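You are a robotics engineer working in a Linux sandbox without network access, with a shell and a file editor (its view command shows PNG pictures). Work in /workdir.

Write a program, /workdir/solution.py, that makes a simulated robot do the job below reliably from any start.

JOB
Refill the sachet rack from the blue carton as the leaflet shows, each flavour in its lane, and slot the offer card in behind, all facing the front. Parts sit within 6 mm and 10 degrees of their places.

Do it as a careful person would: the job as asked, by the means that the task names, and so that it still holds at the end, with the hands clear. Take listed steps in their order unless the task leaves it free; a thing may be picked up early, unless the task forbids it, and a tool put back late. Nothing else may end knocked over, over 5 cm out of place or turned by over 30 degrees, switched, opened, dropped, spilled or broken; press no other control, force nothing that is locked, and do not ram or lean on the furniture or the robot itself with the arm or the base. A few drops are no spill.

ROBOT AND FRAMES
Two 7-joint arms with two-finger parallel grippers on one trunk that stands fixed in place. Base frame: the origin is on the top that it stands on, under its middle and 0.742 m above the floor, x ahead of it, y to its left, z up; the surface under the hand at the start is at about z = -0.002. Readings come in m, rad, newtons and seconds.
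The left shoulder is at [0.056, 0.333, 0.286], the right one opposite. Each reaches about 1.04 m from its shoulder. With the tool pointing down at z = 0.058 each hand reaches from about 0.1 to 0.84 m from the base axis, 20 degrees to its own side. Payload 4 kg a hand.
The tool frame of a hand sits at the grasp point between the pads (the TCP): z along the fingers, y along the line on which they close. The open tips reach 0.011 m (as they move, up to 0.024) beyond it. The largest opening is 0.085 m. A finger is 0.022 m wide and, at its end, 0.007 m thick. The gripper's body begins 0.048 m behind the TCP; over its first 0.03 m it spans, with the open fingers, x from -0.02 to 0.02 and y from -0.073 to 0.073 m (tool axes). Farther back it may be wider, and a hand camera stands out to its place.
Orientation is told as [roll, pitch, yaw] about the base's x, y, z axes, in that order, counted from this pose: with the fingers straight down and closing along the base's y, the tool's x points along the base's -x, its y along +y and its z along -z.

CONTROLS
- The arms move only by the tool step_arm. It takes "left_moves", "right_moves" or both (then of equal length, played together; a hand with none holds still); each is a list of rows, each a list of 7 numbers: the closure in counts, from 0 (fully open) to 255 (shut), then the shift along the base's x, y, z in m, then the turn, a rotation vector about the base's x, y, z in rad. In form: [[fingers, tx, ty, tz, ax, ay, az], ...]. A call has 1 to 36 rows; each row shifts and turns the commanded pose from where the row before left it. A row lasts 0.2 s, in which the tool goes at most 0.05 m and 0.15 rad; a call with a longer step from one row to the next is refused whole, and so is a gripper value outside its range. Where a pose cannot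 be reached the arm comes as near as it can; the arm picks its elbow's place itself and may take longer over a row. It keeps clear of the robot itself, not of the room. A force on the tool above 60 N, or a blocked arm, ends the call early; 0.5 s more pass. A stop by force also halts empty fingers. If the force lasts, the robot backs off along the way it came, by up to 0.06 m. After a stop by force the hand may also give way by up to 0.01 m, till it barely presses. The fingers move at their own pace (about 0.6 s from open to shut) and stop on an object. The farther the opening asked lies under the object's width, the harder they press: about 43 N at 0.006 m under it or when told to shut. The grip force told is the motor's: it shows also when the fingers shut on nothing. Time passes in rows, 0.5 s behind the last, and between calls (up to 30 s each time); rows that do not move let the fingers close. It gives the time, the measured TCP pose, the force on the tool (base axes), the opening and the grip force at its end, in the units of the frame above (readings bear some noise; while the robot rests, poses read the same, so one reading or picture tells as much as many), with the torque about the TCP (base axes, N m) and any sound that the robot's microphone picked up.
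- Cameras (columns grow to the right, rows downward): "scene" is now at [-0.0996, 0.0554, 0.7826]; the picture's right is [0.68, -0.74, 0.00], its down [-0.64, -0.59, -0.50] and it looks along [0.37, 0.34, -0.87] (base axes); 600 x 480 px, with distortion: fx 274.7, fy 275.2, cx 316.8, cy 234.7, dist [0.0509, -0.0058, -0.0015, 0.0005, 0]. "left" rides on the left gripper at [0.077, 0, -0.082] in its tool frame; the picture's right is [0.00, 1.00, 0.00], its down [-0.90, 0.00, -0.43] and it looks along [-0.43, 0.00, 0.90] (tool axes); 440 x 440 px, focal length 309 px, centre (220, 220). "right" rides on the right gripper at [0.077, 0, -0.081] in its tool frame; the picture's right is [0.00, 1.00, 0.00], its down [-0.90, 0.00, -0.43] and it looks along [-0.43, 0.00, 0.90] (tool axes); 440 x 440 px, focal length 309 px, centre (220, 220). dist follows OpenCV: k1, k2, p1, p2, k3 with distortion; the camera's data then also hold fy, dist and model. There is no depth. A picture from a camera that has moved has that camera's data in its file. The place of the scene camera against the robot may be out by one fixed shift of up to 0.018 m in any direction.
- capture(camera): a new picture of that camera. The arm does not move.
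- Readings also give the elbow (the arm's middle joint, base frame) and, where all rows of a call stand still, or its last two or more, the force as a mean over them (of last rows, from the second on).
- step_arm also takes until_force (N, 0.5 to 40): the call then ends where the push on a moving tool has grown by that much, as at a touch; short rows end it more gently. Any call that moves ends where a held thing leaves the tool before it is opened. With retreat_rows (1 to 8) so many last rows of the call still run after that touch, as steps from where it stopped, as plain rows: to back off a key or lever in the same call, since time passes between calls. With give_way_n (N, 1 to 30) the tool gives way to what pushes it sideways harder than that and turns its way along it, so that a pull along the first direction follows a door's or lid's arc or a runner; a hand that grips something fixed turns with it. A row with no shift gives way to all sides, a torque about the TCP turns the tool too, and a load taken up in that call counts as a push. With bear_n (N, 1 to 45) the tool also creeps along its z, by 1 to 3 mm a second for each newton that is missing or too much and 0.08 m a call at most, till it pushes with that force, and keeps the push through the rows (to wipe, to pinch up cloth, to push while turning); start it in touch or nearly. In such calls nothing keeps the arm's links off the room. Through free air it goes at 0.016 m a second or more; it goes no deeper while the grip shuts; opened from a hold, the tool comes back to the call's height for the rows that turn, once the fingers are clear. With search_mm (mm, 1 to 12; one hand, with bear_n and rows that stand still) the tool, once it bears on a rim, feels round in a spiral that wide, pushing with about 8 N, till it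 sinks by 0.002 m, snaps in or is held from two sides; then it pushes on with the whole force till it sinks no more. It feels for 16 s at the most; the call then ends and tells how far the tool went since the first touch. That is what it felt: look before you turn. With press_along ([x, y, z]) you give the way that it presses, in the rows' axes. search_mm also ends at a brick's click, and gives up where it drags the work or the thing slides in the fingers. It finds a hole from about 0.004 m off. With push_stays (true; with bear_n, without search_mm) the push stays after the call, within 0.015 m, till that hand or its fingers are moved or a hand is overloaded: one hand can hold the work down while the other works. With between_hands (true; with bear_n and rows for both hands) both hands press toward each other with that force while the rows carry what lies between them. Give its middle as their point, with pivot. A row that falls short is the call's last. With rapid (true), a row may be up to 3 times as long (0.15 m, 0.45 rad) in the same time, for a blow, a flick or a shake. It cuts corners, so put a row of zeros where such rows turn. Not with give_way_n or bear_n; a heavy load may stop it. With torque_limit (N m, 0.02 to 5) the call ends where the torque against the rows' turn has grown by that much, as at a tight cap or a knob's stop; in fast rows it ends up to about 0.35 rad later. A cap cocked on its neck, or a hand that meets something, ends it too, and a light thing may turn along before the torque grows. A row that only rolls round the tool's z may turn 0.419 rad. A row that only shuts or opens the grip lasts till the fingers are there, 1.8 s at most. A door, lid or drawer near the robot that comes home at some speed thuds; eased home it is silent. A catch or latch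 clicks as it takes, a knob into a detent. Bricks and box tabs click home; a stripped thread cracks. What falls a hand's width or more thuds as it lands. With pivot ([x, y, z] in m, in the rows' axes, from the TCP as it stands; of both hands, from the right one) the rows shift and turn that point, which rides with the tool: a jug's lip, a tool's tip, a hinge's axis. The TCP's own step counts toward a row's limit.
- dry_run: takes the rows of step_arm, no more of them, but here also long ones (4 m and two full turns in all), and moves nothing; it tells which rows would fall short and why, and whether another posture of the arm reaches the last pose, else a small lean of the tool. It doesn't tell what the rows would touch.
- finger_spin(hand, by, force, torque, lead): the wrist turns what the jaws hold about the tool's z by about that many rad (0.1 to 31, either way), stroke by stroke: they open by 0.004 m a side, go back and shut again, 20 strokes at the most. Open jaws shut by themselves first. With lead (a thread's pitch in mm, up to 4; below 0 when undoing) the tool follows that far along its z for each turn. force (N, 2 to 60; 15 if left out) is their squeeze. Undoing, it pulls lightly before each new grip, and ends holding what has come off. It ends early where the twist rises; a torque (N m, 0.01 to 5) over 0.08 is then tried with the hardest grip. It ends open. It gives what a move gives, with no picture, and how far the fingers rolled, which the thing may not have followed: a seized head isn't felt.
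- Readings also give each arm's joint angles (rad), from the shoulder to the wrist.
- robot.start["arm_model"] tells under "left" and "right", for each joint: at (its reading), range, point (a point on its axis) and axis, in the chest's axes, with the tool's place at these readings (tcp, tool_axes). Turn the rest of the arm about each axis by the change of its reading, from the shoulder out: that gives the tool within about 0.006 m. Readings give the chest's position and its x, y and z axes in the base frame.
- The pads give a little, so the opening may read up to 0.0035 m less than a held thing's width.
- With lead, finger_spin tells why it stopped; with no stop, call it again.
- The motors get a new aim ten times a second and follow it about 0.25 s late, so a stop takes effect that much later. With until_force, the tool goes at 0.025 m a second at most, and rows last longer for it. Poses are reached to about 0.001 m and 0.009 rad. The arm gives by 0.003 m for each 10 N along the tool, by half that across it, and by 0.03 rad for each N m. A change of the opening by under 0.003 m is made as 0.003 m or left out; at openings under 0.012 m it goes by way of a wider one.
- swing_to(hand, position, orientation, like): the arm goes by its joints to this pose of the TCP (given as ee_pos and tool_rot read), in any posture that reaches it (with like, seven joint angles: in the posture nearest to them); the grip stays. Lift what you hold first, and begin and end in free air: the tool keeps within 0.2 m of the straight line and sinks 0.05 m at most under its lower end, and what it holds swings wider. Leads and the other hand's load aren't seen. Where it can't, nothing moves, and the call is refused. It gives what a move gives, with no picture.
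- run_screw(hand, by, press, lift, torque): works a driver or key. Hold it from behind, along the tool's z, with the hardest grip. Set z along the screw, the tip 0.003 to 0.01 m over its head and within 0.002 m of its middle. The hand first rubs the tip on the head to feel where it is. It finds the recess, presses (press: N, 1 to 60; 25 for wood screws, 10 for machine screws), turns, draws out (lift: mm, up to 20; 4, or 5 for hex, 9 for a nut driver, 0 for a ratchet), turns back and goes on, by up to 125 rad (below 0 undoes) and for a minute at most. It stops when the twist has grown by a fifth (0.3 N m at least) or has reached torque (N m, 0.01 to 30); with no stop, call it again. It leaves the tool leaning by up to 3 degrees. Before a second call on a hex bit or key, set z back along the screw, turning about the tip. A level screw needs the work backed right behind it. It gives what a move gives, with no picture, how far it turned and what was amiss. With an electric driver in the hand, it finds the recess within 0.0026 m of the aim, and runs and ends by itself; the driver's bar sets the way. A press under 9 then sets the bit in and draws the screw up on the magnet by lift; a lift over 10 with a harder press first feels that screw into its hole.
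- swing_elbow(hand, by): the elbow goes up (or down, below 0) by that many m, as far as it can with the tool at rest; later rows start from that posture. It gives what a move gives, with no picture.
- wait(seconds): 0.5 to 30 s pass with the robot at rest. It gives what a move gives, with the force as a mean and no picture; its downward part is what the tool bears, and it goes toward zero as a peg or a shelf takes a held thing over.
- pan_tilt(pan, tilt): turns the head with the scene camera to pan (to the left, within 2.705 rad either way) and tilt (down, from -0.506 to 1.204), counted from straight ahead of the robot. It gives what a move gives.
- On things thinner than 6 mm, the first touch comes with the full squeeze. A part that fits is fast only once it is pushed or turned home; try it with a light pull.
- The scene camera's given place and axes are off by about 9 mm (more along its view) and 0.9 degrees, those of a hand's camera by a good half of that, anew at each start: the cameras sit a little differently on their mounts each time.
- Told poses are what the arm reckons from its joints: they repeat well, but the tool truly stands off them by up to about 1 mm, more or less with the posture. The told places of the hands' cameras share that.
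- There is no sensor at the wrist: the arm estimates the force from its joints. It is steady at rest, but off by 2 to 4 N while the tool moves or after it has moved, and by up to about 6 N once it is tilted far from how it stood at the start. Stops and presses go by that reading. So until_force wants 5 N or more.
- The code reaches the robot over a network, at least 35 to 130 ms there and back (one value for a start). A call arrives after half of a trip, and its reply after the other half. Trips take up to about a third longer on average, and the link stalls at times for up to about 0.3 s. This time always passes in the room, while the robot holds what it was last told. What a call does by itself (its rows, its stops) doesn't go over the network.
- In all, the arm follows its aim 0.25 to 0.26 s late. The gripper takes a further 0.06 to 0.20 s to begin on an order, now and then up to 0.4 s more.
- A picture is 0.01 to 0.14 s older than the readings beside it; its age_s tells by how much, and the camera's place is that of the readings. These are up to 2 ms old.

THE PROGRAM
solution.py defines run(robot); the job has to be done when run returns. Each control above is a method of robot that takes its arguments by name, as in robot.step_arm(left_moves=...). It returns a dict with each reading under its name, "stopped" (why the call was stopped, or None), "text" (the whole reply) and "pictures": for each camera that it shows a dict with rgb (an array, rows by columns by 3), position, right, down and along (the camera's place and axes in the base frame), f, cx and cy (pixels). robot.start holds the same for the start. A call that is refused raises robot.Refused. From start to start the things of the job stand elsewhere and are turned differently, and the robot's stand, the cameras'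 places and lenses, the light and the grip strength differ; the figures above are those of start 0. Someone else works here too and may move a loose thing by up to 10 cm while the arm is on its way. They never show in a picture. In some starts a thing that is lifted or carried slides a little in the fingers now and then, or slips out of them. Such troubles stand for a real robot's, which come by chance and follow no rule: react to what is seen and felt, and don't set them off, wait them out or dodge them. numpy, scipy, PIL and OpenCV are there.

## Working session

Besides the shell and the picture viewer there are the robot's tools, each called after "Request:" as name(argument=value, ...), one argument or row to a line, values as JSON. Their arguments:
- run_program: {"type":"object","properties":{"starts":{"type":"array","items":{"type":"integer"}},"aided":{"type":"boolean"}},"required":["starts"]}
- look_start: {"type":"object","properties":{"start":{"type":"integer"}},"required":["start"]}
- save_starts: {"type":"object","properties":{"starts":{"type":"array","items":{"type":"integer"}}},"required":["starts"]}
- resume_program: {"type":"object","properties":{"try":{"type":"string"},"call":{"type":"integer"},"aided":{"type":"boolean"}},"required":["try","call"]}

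Start 0 reads:
time: 0.0
left_ee_pos: [0.2103, 0.7812, 0.2679]
left_tool_rot: [-0.002, 0.0, 0.002]
left_force: [0.0, 0.0, 0.0]
left_wrist_torque: [0.0, 0.0, 0.0]
left_gripper_width: 0.0852
left_grasp_force: 0.0
left_joint angles: [-0.944, 0.447, 0.476, 1.449, -0.208, 1.297, -1.705]
left_elbow: [0.163, 0.483, 0.6642]
right_ee_pos: [0.3738, 0.0462, 0.3497]
right_tool_rot: [0.0, 0.0, 0.0]
right_force: [0.0, 0.0, 0.0]
right_wrist_torque: [0.0, 0.0, 0.0]
right_gripper_width: 0.0852
right_grasp_force: 0.0
right_joint angles: [0.874, 0.429, 0.003, 1.171, -0.002, 1.541, 2.269]
right_elbow: [0.176, -0.1991, 0.6681]
chest position: [0.0001, 0.0001, 0.2857]
chest axes: [[1.0, -0.0001, 0.0], [0.0001, 1.0, 0.0], [0.0, 0.0, 1.0]]
head pan, tilt: [0.742, 1.049]
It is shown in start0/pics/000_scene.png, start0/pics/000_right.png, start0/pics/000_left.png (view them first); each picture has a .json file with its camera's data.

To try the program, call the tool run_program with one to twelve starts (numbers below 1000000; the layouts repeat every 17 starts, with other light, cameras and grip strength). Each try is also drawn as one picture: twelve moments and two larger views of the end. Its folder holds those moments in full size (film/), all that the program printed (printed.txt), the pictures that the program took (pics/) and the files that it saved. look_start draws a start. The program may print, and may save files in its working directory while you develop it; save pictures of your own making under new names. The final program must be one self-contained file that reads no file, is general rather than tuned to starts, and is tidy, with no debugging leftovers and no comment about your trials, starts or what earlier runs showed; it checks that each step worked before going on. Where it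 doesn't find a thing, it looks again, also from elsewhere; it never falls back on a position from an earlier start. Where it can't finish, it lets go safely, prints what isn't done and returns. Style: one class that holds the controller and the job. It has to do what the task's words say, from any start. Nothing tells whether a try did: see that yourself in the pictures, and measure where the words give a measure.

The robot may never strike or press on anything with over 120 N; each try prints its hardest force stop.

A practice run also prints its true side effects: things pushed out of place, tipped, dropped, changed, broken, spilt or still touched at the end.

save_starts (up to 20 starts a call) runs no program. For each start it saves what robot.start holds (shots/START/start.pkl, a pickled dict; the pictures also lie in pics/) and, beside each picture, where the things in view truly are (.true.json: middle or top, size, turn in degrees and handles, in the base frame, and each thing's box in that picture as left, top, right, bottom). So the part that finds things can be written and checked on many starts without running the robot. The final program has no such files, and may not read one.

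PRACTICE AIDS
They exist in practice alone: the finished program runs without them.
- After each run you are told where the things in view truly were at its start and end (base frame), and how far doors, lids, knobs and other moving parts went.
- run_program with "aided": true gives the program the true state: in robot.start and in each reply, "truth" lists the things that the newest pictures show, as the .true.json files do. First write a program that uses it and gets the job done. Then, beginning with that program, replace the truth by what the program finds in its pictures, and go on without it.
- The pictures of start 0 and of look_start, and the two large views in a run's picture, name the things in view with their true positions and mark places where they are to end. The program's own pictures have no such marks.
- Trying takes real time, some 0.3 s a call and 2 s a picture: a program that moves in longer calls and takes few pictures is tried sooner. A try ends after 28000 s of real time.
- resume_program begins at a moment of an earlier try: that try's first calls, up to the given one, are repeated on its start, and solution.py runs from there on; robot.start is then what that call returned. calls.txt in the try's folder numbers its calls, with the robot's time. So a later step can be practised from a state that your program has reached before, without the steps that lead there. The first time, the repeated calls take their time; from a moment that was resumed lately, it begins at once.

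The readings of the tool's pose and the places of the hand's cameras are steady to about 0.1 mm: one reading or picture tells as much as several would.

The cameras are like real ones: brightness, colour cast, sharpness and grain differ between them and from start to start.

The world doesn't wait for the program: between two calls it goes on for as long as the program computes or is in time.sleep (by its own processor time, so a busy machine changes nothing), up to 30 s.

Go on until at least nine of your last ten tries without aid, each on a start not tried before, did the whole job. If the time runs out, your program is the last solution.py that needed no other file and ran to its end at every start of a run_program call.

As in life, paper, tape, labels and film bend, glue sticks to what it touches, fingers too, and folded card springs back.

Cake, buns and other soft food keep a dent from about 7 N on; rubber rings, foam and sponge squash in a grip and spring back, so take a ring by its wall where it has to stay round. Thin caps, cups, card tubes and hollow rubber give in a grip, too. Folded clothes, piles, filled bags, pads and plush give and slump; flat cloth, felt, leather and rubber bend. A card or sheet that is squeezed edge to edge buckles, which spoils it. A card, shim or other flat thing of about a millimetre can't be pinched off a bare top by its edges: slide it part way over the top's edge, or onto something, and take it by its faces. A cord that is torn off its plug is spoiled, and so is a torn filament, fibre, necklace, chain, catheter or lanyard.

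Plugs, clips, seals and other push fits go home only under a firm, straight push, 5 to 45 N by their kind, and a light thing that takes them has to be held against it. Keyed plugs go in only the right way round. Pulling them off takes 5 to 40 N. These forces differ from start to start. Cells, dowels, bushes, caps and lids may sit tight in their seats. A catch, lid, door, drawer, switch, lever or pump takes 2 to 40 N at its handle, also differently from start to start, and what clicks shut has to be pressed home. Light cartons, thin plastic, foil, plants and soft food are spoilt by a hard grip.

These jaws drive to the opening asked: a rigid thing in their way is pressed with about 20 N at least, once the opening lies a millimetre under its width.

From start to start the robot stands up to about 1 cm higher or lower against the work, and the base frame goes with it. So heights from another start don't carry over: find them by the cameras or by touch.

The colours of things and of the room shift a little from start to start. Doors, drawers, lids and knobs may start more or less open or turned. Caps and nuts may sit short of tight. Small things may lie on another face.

```bash
cd /workdir && ls -laR . | head -50 && cat start0/pics/*.json && nproc && python3 -c "import cv2, scipy, numpy; print(cv2.__version__, scipy.__version__, numpy.__version__)"
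```

```text
.:
total 16
drwxr-xr-x  4 agent agent 4096 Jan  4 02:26 .
drwxr-xr-x 22 root  root  4096 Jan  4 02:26 ..
drwxr-xr-x  2 agent agent 4096 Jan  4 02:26 pics
drwxr-xr-x  3 agent agent 4096 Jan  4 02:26 start0

./pics:
total 8
drwxr-xr-x 2 agent agent 4096 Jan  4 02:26 .
drwxr-xr-x 4 agent agent 4096 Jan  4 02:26 ..

./start0:
total 12
drwxr-xr-x 3 agent agent 4096 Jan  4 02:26 .
drwxr-xr-x 4 agent agent 4096 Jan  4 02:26 ..
drwxr-xr-x 2 agent agent 4096 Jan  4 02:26 pics

./start0/pics:
total 984
drwxr-xr-x 2 agent agent   4096 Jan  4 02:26 .
drwxr-xr-x 3 agent agent   4096 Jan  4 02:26 ..
-rw-r--r-- 1 agent agent    196 Jan  1  1970 000_left.json
-rw-r--r-- 1 agent agent 276843 Jan  1  1970 000_left.png
-rw-r--r-- 1 agent agent    192 Jan  1  1970 000_right.json
-rw-r--r-- 1 agent agent 225480 Jan  1  1970 000_right.png
-rw-r--r-- 1 agent agent    278 Jan  1  1970 000_scene.json
-rw-r--r-- 1 agent agent 479131 Jan  1  1970 000_scene.png
{"position": [0.1331, 0.781, 0.3507], "right": [0.0005, 1.0, -0.0008], "down": [0.9024, -0.0001, 0.4308], "along": [0.4308, -0.0008, -0.9024], "f": 308.9, "cx": 220.0, "cy": 220.0, "age_s": 0.102}{"position": [0.296, 0.0455, 0.4308], "right": [0.0021, 1.0, 0.0002], "down": [0.9024, -0.002, 0.431], "along": [0.431, -0.0007, -0.9024], "f": 308.9, "cx": 220.0, "cy": 220.0, "age_s": 0.103}{"position": [-0.0996, 0.0554, 0.7826], "right": [0.6758, -0.7371, 0.0], "down": [-0.6388, -0.5857, -0.4989], "along": [0.3677, 0.3371, -0.8667], "f": 274.7, "cx": 316.8, "cy": 234.7, "fy": 275.2, "dist": [0.0509, -0.0058, -0.0015, 0.0005, 0], "model": "radial", "age_s": 0.095}2
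4.12.0 1.16.1 2.3.5
```

View /workdir/start0/pics/000_scene.png

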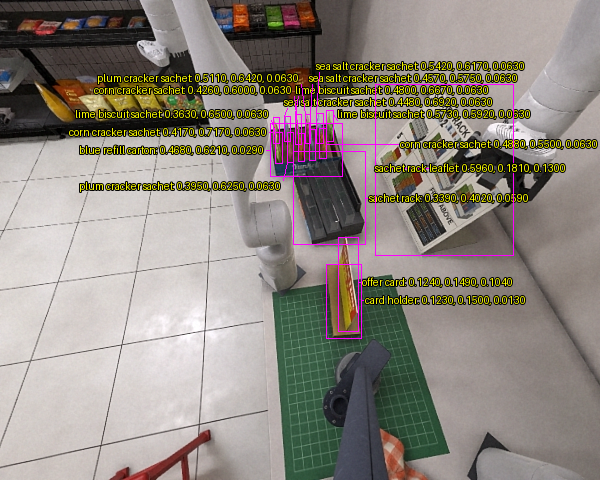

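View /workdir/start0/pics/000_right.png

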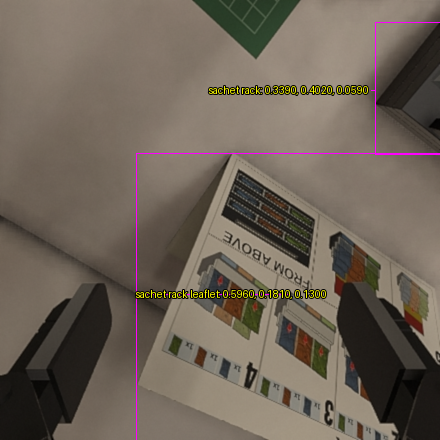

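View /workdir/start0/pics/000_left.png

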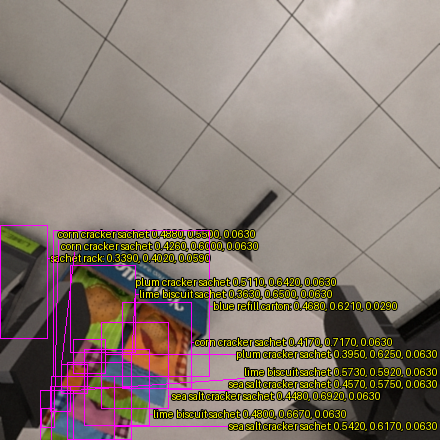

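Request:
save_starts(
  starts=[0,1,2,3,4,5,6,7,8,9,10,11,12,13,14,15,16],
)

```text
shots/0: start.pkl, pics/000_scene.true.json, pics/000_right.true.json, pics/000_left.true.json
shots/1: start.pkl, pics/000_scene.true.json, pics/000_right.true.json, pics/000_left.true.json
shots/2: start.pkl, pics/000_scene.true.json, pics/000_right.true.json, pics/000_left.true.json
shots/3: start.pkl, pics/000_scene.true.json, pics/000_right.true.json, pics/000_left.true.json
shots/4: start.pkl, pics/000_scene.true.json, pics/000_right.true.json, pics/000_left.true.json
shots/5: start.pkl, pics/000_scene.true.json, pics/000_right.true.json, pics/000_left.true.json
shots/6: start.pkl, pics/000_scene.true.json, pics/000_right.true.json, pics/000_left.true.json
shots/7: start.pkl, pics/000_scene.true.json, pics/000_right.true.json, pics/000_left.true.json
shots/8: start.pkl, pics/000_scene.true.json, pics/000_right.true.json, pics/000_left.true.json
shots/9: start.pkl, pics/000_scene.true.json, pics/000_right.true.json, pics/000_left.true.json
shots/10: start.pkl, pics/000_scene.true.json, pics/000_right.true.json, pics/000_left.true.json
shots/11: start.pkl, pics/000_scene.true.json, pics/000_right.true.json, pics/000_left.true.json
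shots/12: start.pkl, pics/000_scene.true.json, pics/000_right.true.json, pics/000_left.true.json
shots/13: start.pkl, pics/000_scene.true.json, pics/000_right.true.json, pics/000_left.true.json
shots/14: start.pkl, pics/000_scene.true.json, pics/000_right.true.json, pics/000_left.true.json
shots/15: start.pkl, pics/000_scene.true.json, pics/000_right.true.json, pics/000_left.true.json
shots/16: start.pkl, pics/000_scene.true.json, pics/000_right.true.json, pics/000_left.true.json
```

```bash
cd /workdir && ls shots/0 shots/0/pics && cat shots/0/pics/000_scene.true.json && python3 -c "
import pickle
d=pickle.load(open('shots/0/start.pkl','rb'))
for k,v in d.items():
    if k=='pictures':
        for c,p in v.items(): print(c,{a:(b if a!='rgb' else b.shape) for a,b in p.items()})
    else: print(repr(k),v)
"
```

```text
shots/0:
pics
start.pkl

shots/0/pics:
000_left.json
000_left.png
000_left.true.json
000_right.json
000_right.png
000_right.true.json
000_scene.json
000_scene.png
000_scene.true.json
{"time_s": 0.0, "things": [{"name": "sachet rack", "centre": [0.339, 0.402, 0.059], "size": [0.27, 0.167, 0.122], "yaw": -123.0, "tilt": 0, "foot_top_z": [-0.002, 0.12], "box": [293, 151, 365, 244]}, {"name": "corn cracker sachet", "centre": [0.417, 0.717, 0.063], "size": [0.076, 0.017, 0.123], "yaw": -129.0, "tilt": 0, "foot_top_z": [0.002, 0.125], "box": [273, 117, 279, 143]}, {"name": "lime biscuit sachet", "centre": [0.363, 0.65, 0.063], "size": [0.076, 0.017, 0.123], "yaw": -129.0, "tilt": 0, "foot_top_z": [0.002, 0.125], "box": [275, 132, 282, 163]}, {"name": "sea salt cracker sachet", "centre": [0.448, 0.692, 0.063], "size": [0.076, 0.017, 0.123], "yaw": 51.0, "tilt": 0, "foot_top_z": [0.002, 0.125], "box": [284, 116, 290, 141]}, {"name": "lime biscuit sachet", "centre":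 [0.48, 0.667, 0.063], "size": [0.076, 0.017, 0.123], "yaw": -129.0, "tilt": 0, "foot_top_z": [0.002, 0.125], "box": [295, 114, 301, 144]}, {"name": "corn cracker sachet", "centre": [0.426, 0.6, 0.063], "size": [0.076, 0.017, 0.123], "yaw": 51.0, "tilt": 0, "foot_top_z": [0.002, 0.125], "box": [298, 133, 304, 161]}, {"name": "sea salt cracker sachet", "centre": [0.457, 0.575, 0.063], "size": [0.076, 0.017, 0.123], "yaw": -129.0, "tilt": 0, "foot_top_z": [0.002, 0.125], "box": [309, 129, 315, 160]}, {"name": "sea salt cracker sachet", "centre": [0.542, 0.617, 0.063], "size": [0.076, 0.017, 0.123], "yaw": -129.0, "tilt": 0, "foot_top_z": [0.002, 0.125], "box": [316, 113, 323, 143]}, {"name": "corn cracker sachet", "centre": [0.488, 0.55, 0.063], "size": [0.076, 0.017, 0.123], "yaw": -129.0, "tilt": 0, "foot_top_z": [0.002, 0.125], "box": [319, 128, 326, 158]}, {"name": "lime biscuit sachet", "centre": [0.573, 0.592, 0.063], "size": [0.076, 0.017, 0.123], "yaw": 51.0, "tilt": 0, "foot_top_z": [0.002, 0.125], "box": [326, 110, 333, 141]}, {"name": "offer card", "centre": [0.124, 0.149, 0.104], "size": [0.18, 0.003, 0.2], "yaw": -133.0, "tilt": 1, "foot_top_z": [0.004, 0.204], "box": [338, 237, 358, 331]}, {"name": "plum cracker sachet", "centre": [0.395, 0.625, 0.063], "size": [0.076, 0.017, 0.123], "yaw": -129.0, "tilt": 0, "foot_top_z": [0.002, 0.125], "box": [287, 132, 293, 162]}, {"name": "sachet rack leaflet", "centre": [0.596, 0.181, 0.13], "size": [0.42, 0.193, 0.265], "yaw": -124.0, "tilt": 0, "foot_top_z": [-0.002, 0.263], "box": [375, 84, 513, 255]}, {"name": "blue refill carton", "centre": [0.468, 0.621, 0.029], "size": [0.18, 0.244, 0.062], "yaw": -129.0, "tilt": 0, "foot_top_z": [-0.002, 0.06], "box": [270, 123, 342, 176]}, {"name": "plum cracker sachet", "centre":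 [0.511, 0.642, 0.063], "size": [0.076, 0.017, 0.123], "yaw": -129.0, "tilt": 0, "foot_top_z": [0.002, 0.125], "box": [305, 114, 310, 143]}, {"name": "card holder", "centre": [0.123, 0.15, 0.013], "size": [0.2, 0.07, 0.03], "yaw": -133.0, "tilt": 0, "foot_top_z": [-0.002, 0.028], "box": [326, 264, 361, 338]}]}'stopped' None
'text' time: 0.0
left_ee_pos: [0.2103, 0.7812, 0.2679]
left_tool_rot: [-0.002, 0.0, 0.002]
left_force: [0.0, 0.0, 0.0]
left_wrist_torque: [0.0, 0.0, 0.0]
left_gripper_width: 0.0852
left_grasp_force: 0.0
left_joint angles: [-0.944, 0.447, 0.476, 1.449, -0.208, 1.297, -1.705]
left_elbow: [0.163, 0.483, 0.6642]
right_ee_pos: [0.3738, 0.0462, 0.3497]
right_tool_rot: [0.0, 0.0, 0.0]
right_force: [0.0, 0.0, 0.0]
right_wrist_torque: [0.0, 0.0, 0.0]
right_gripper_width: 0.0852
right_grasp_force: 0.0
right_joint angles: [0.874, 0.429, 0.003, 1.171, -0.002, 1.541, 2.269]
right_elbow: [0.176, -0.1991, 0.6681]
chest position: [0.0001, 0.0001, 0.2857]
chest axes: [[1.0, -0.0001, 0.0], [0.0001, 1.0, 0.0], [0.0, 0.0, 1.0]]
head pan, tilt: [0.742, 1.049]
'time' 0.0
'left_ee_pos' [0.2103, 0.7812, 0.2679]
'left_tool_rot' [-0.002, 0.0, 0.002]
'left_force' [0.0, 0.0, 0.0]
'left_wrist_torque' [0.0, 0.0, 0.0]
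'left_gripper_width' 0.0852
'left_grasp_force' 0.0
'left_joint angles' [-0.944, 0.447, 0.476, 1.449, -0.208, 1.297, -1.705]
'left_elbow' [0.163, 0.483, 0.6642]
'right_ee_pos' [0.3738, 0.0462, 0.3497]
'right_tool_rot' [0.0, 0.0, 0.0]
'right_force' [0.0, 0.0, 0.0]
'right_wrist_torque' [0.0, 0.0, 0.0]
'right_gripper_width' 0.0852
'right_grasp_force' 0.0
'right_joint angles' [0.874, 0.429, 0.003, 1.171, -0.002, 1.541, 2.269]
'right_elbow' [0.176, -0.1991, 0.6681]
'chest position' [0.0001, 0.0001, 0.2857]
'chest axes' [[1.0, -0.0001, 0.0], [0.0001, 1.0, 0.0], [0.0, 0.0, 1.0]]
'head pan, tilt' [0.742, 1.049]
scene {'position': array([-0.0996,  0.0554,  0.7826]), 'right': array([ 0.6758, -0.7371,  0.    ]), 'down': array([-0.6388, -0.5857, -0.4989]), 'along': array([ 0.3677,  0.3371, -0.8667]), 'f': 274.7, 'cx': 316.8, 'cy': 234.7, 'fy': 275.2, 'dist': array([ 0.0509, -0.0058, -0.0015,  0.0005,  0.    ]), 'model': 'radial', 'age_s': 0.095, 'rgb': (480, 600, 3)}
right {'position': array([0.296 , 0.0455, 0.4308]), 'right': array([2.1e-03, 1.0e+00, 2.0e-04]), 'down': array([ 0.9024, -0.002 ,  0.431 ]), 'along': array([ 4.310e-01, -7.000e-04, -9.024e-01]), 'f': 308.9, 'cx': 220.0, 'cy': 220.0, 'age_s': 0.103, 'rgb': (440, 440, 3)}
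left {'position': array([0.1331, 0.781 , 0.3507]), 'right': array([ 5.e-04,  1.e+00, -8.e-04]), 'down': array([ 9.024e-01, -1.000e-04,  4.308e-01]), 'along': array([ 4.308e-01, -8.000e-04, -9.024e-01]), 'f': 308.9, 'cx': 220.0, 'cy': 220.0, 'age_s': 0.102, 'rgb': (440, 440, 3)}
'arm_model' {'left': {'at': [-0.94405, 0.4468, 0.47682, 1.4488, -0.20735, 1.29713, -1.70571], 'range': [[-3.05433, 3.05433], [-2.19911, 2.19911], [-3.05433, 3.05433], [0.03491, 2.53073], [-3.05433, 3.05433], [-2.04204, 2.04204], [-3.05433, 3.05433]], 'point': [[0.06, 0.33, -0.1283], [0.0556, 0.3332, 0.0], [0.1038, 0.4105, 0.1898], [0.1633, 0.483, 0.3782], [0.1961, 0.6806, 0.3204], [0.2099, 0.7816, 0.2916], [0.21, 0.7814, 0.1242]], 'axis': [[0.0, 0.0, -1.0], [-0.8099, 0.5865, 0.0], [0.2535, 0.35, 0.9018], [-0.9624, 0.1859, 0.1983], [0.1283, 0.9539, -0.2714], [-0.9911, 0.1334, 0.0001], [-0.0003, -0.0011, -1.0]], 'slides': [False, False, False, False, False, False, False], 'tcp': [0.21, 0.7813, -0.0179], 'tool_axes': [[-1.0, -0.0011, 0.0003], [-0.0011, 1.0, -0.0011], [-0.0003, -0.0011, -1.0]]}, 'right': {'at': [0.87511, 0.42935, 0.00384, 1.17059, -0.00157, 1.5413, 2.26928], 'range': [[-3.05433, 3.05433], [-2.19911, 2.19911], [-3.05433, 3.05433], [0.03491, 2.53073], [-3.05433, 3.05433], [-2.04204, 2.04204], [-3.05433, 3.05433]], 'point': [[0.06, -0.33, -0.1283], [0.0641, -0.3334, 0.0], [0.1252, -0.2703, 0.1913], [0.1764, -0.1989, 0.3826], [0.3056, -0.0354, 0.3765], [0.3736, 0.0458, 0.3734], [0.3735, 0.0459, 0.2059]], 'axis': [[0.0, 0.0, 1.0], [-0.7677, 0.6409, 0.0], [-0.2668, -0.3196, -0.9092], [-0.7654, 0.6435, -0.0016], [-0.6433, -0.7651, 0.0292], [-0.7654, 0.6436, -0.0001], [-0.0003, -0.0002, 1.0]], 'slides': [False, False, False, False, False, False, False], 'tcp': [0.3736, 0.046, 0.0639], 'tool_axes':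 [[-1.0, 0.0006, -0.0003], [0.0006, 1.0, 0.0002], [0.0003, 0.0002, -1.0]]}}
```

```bash
cd /workdir && mkdir -p v && python3 -c "
import cv2, numpy as np
for n,(a,b) in enumerate([(0,6),(6,12),(12,17)]):
    ims=[cv2.imread(f'shots/{i}/pics/000_scene.png') for i in range(a,b)]
    while len(ims)<6: ims.append(ims[0]*0)
    cv2.imwrite(f'v/sc{n}.png',np.vstack([np.hstack(ims[:3]),np.hstack(ims[3:])]))
"; pip list 2>/dev/null; free -g
```

```text
               total        used        free      shared  buff/cache   available
Mem:               3           0           3           0           0           3
Swap:              0           0           0
```

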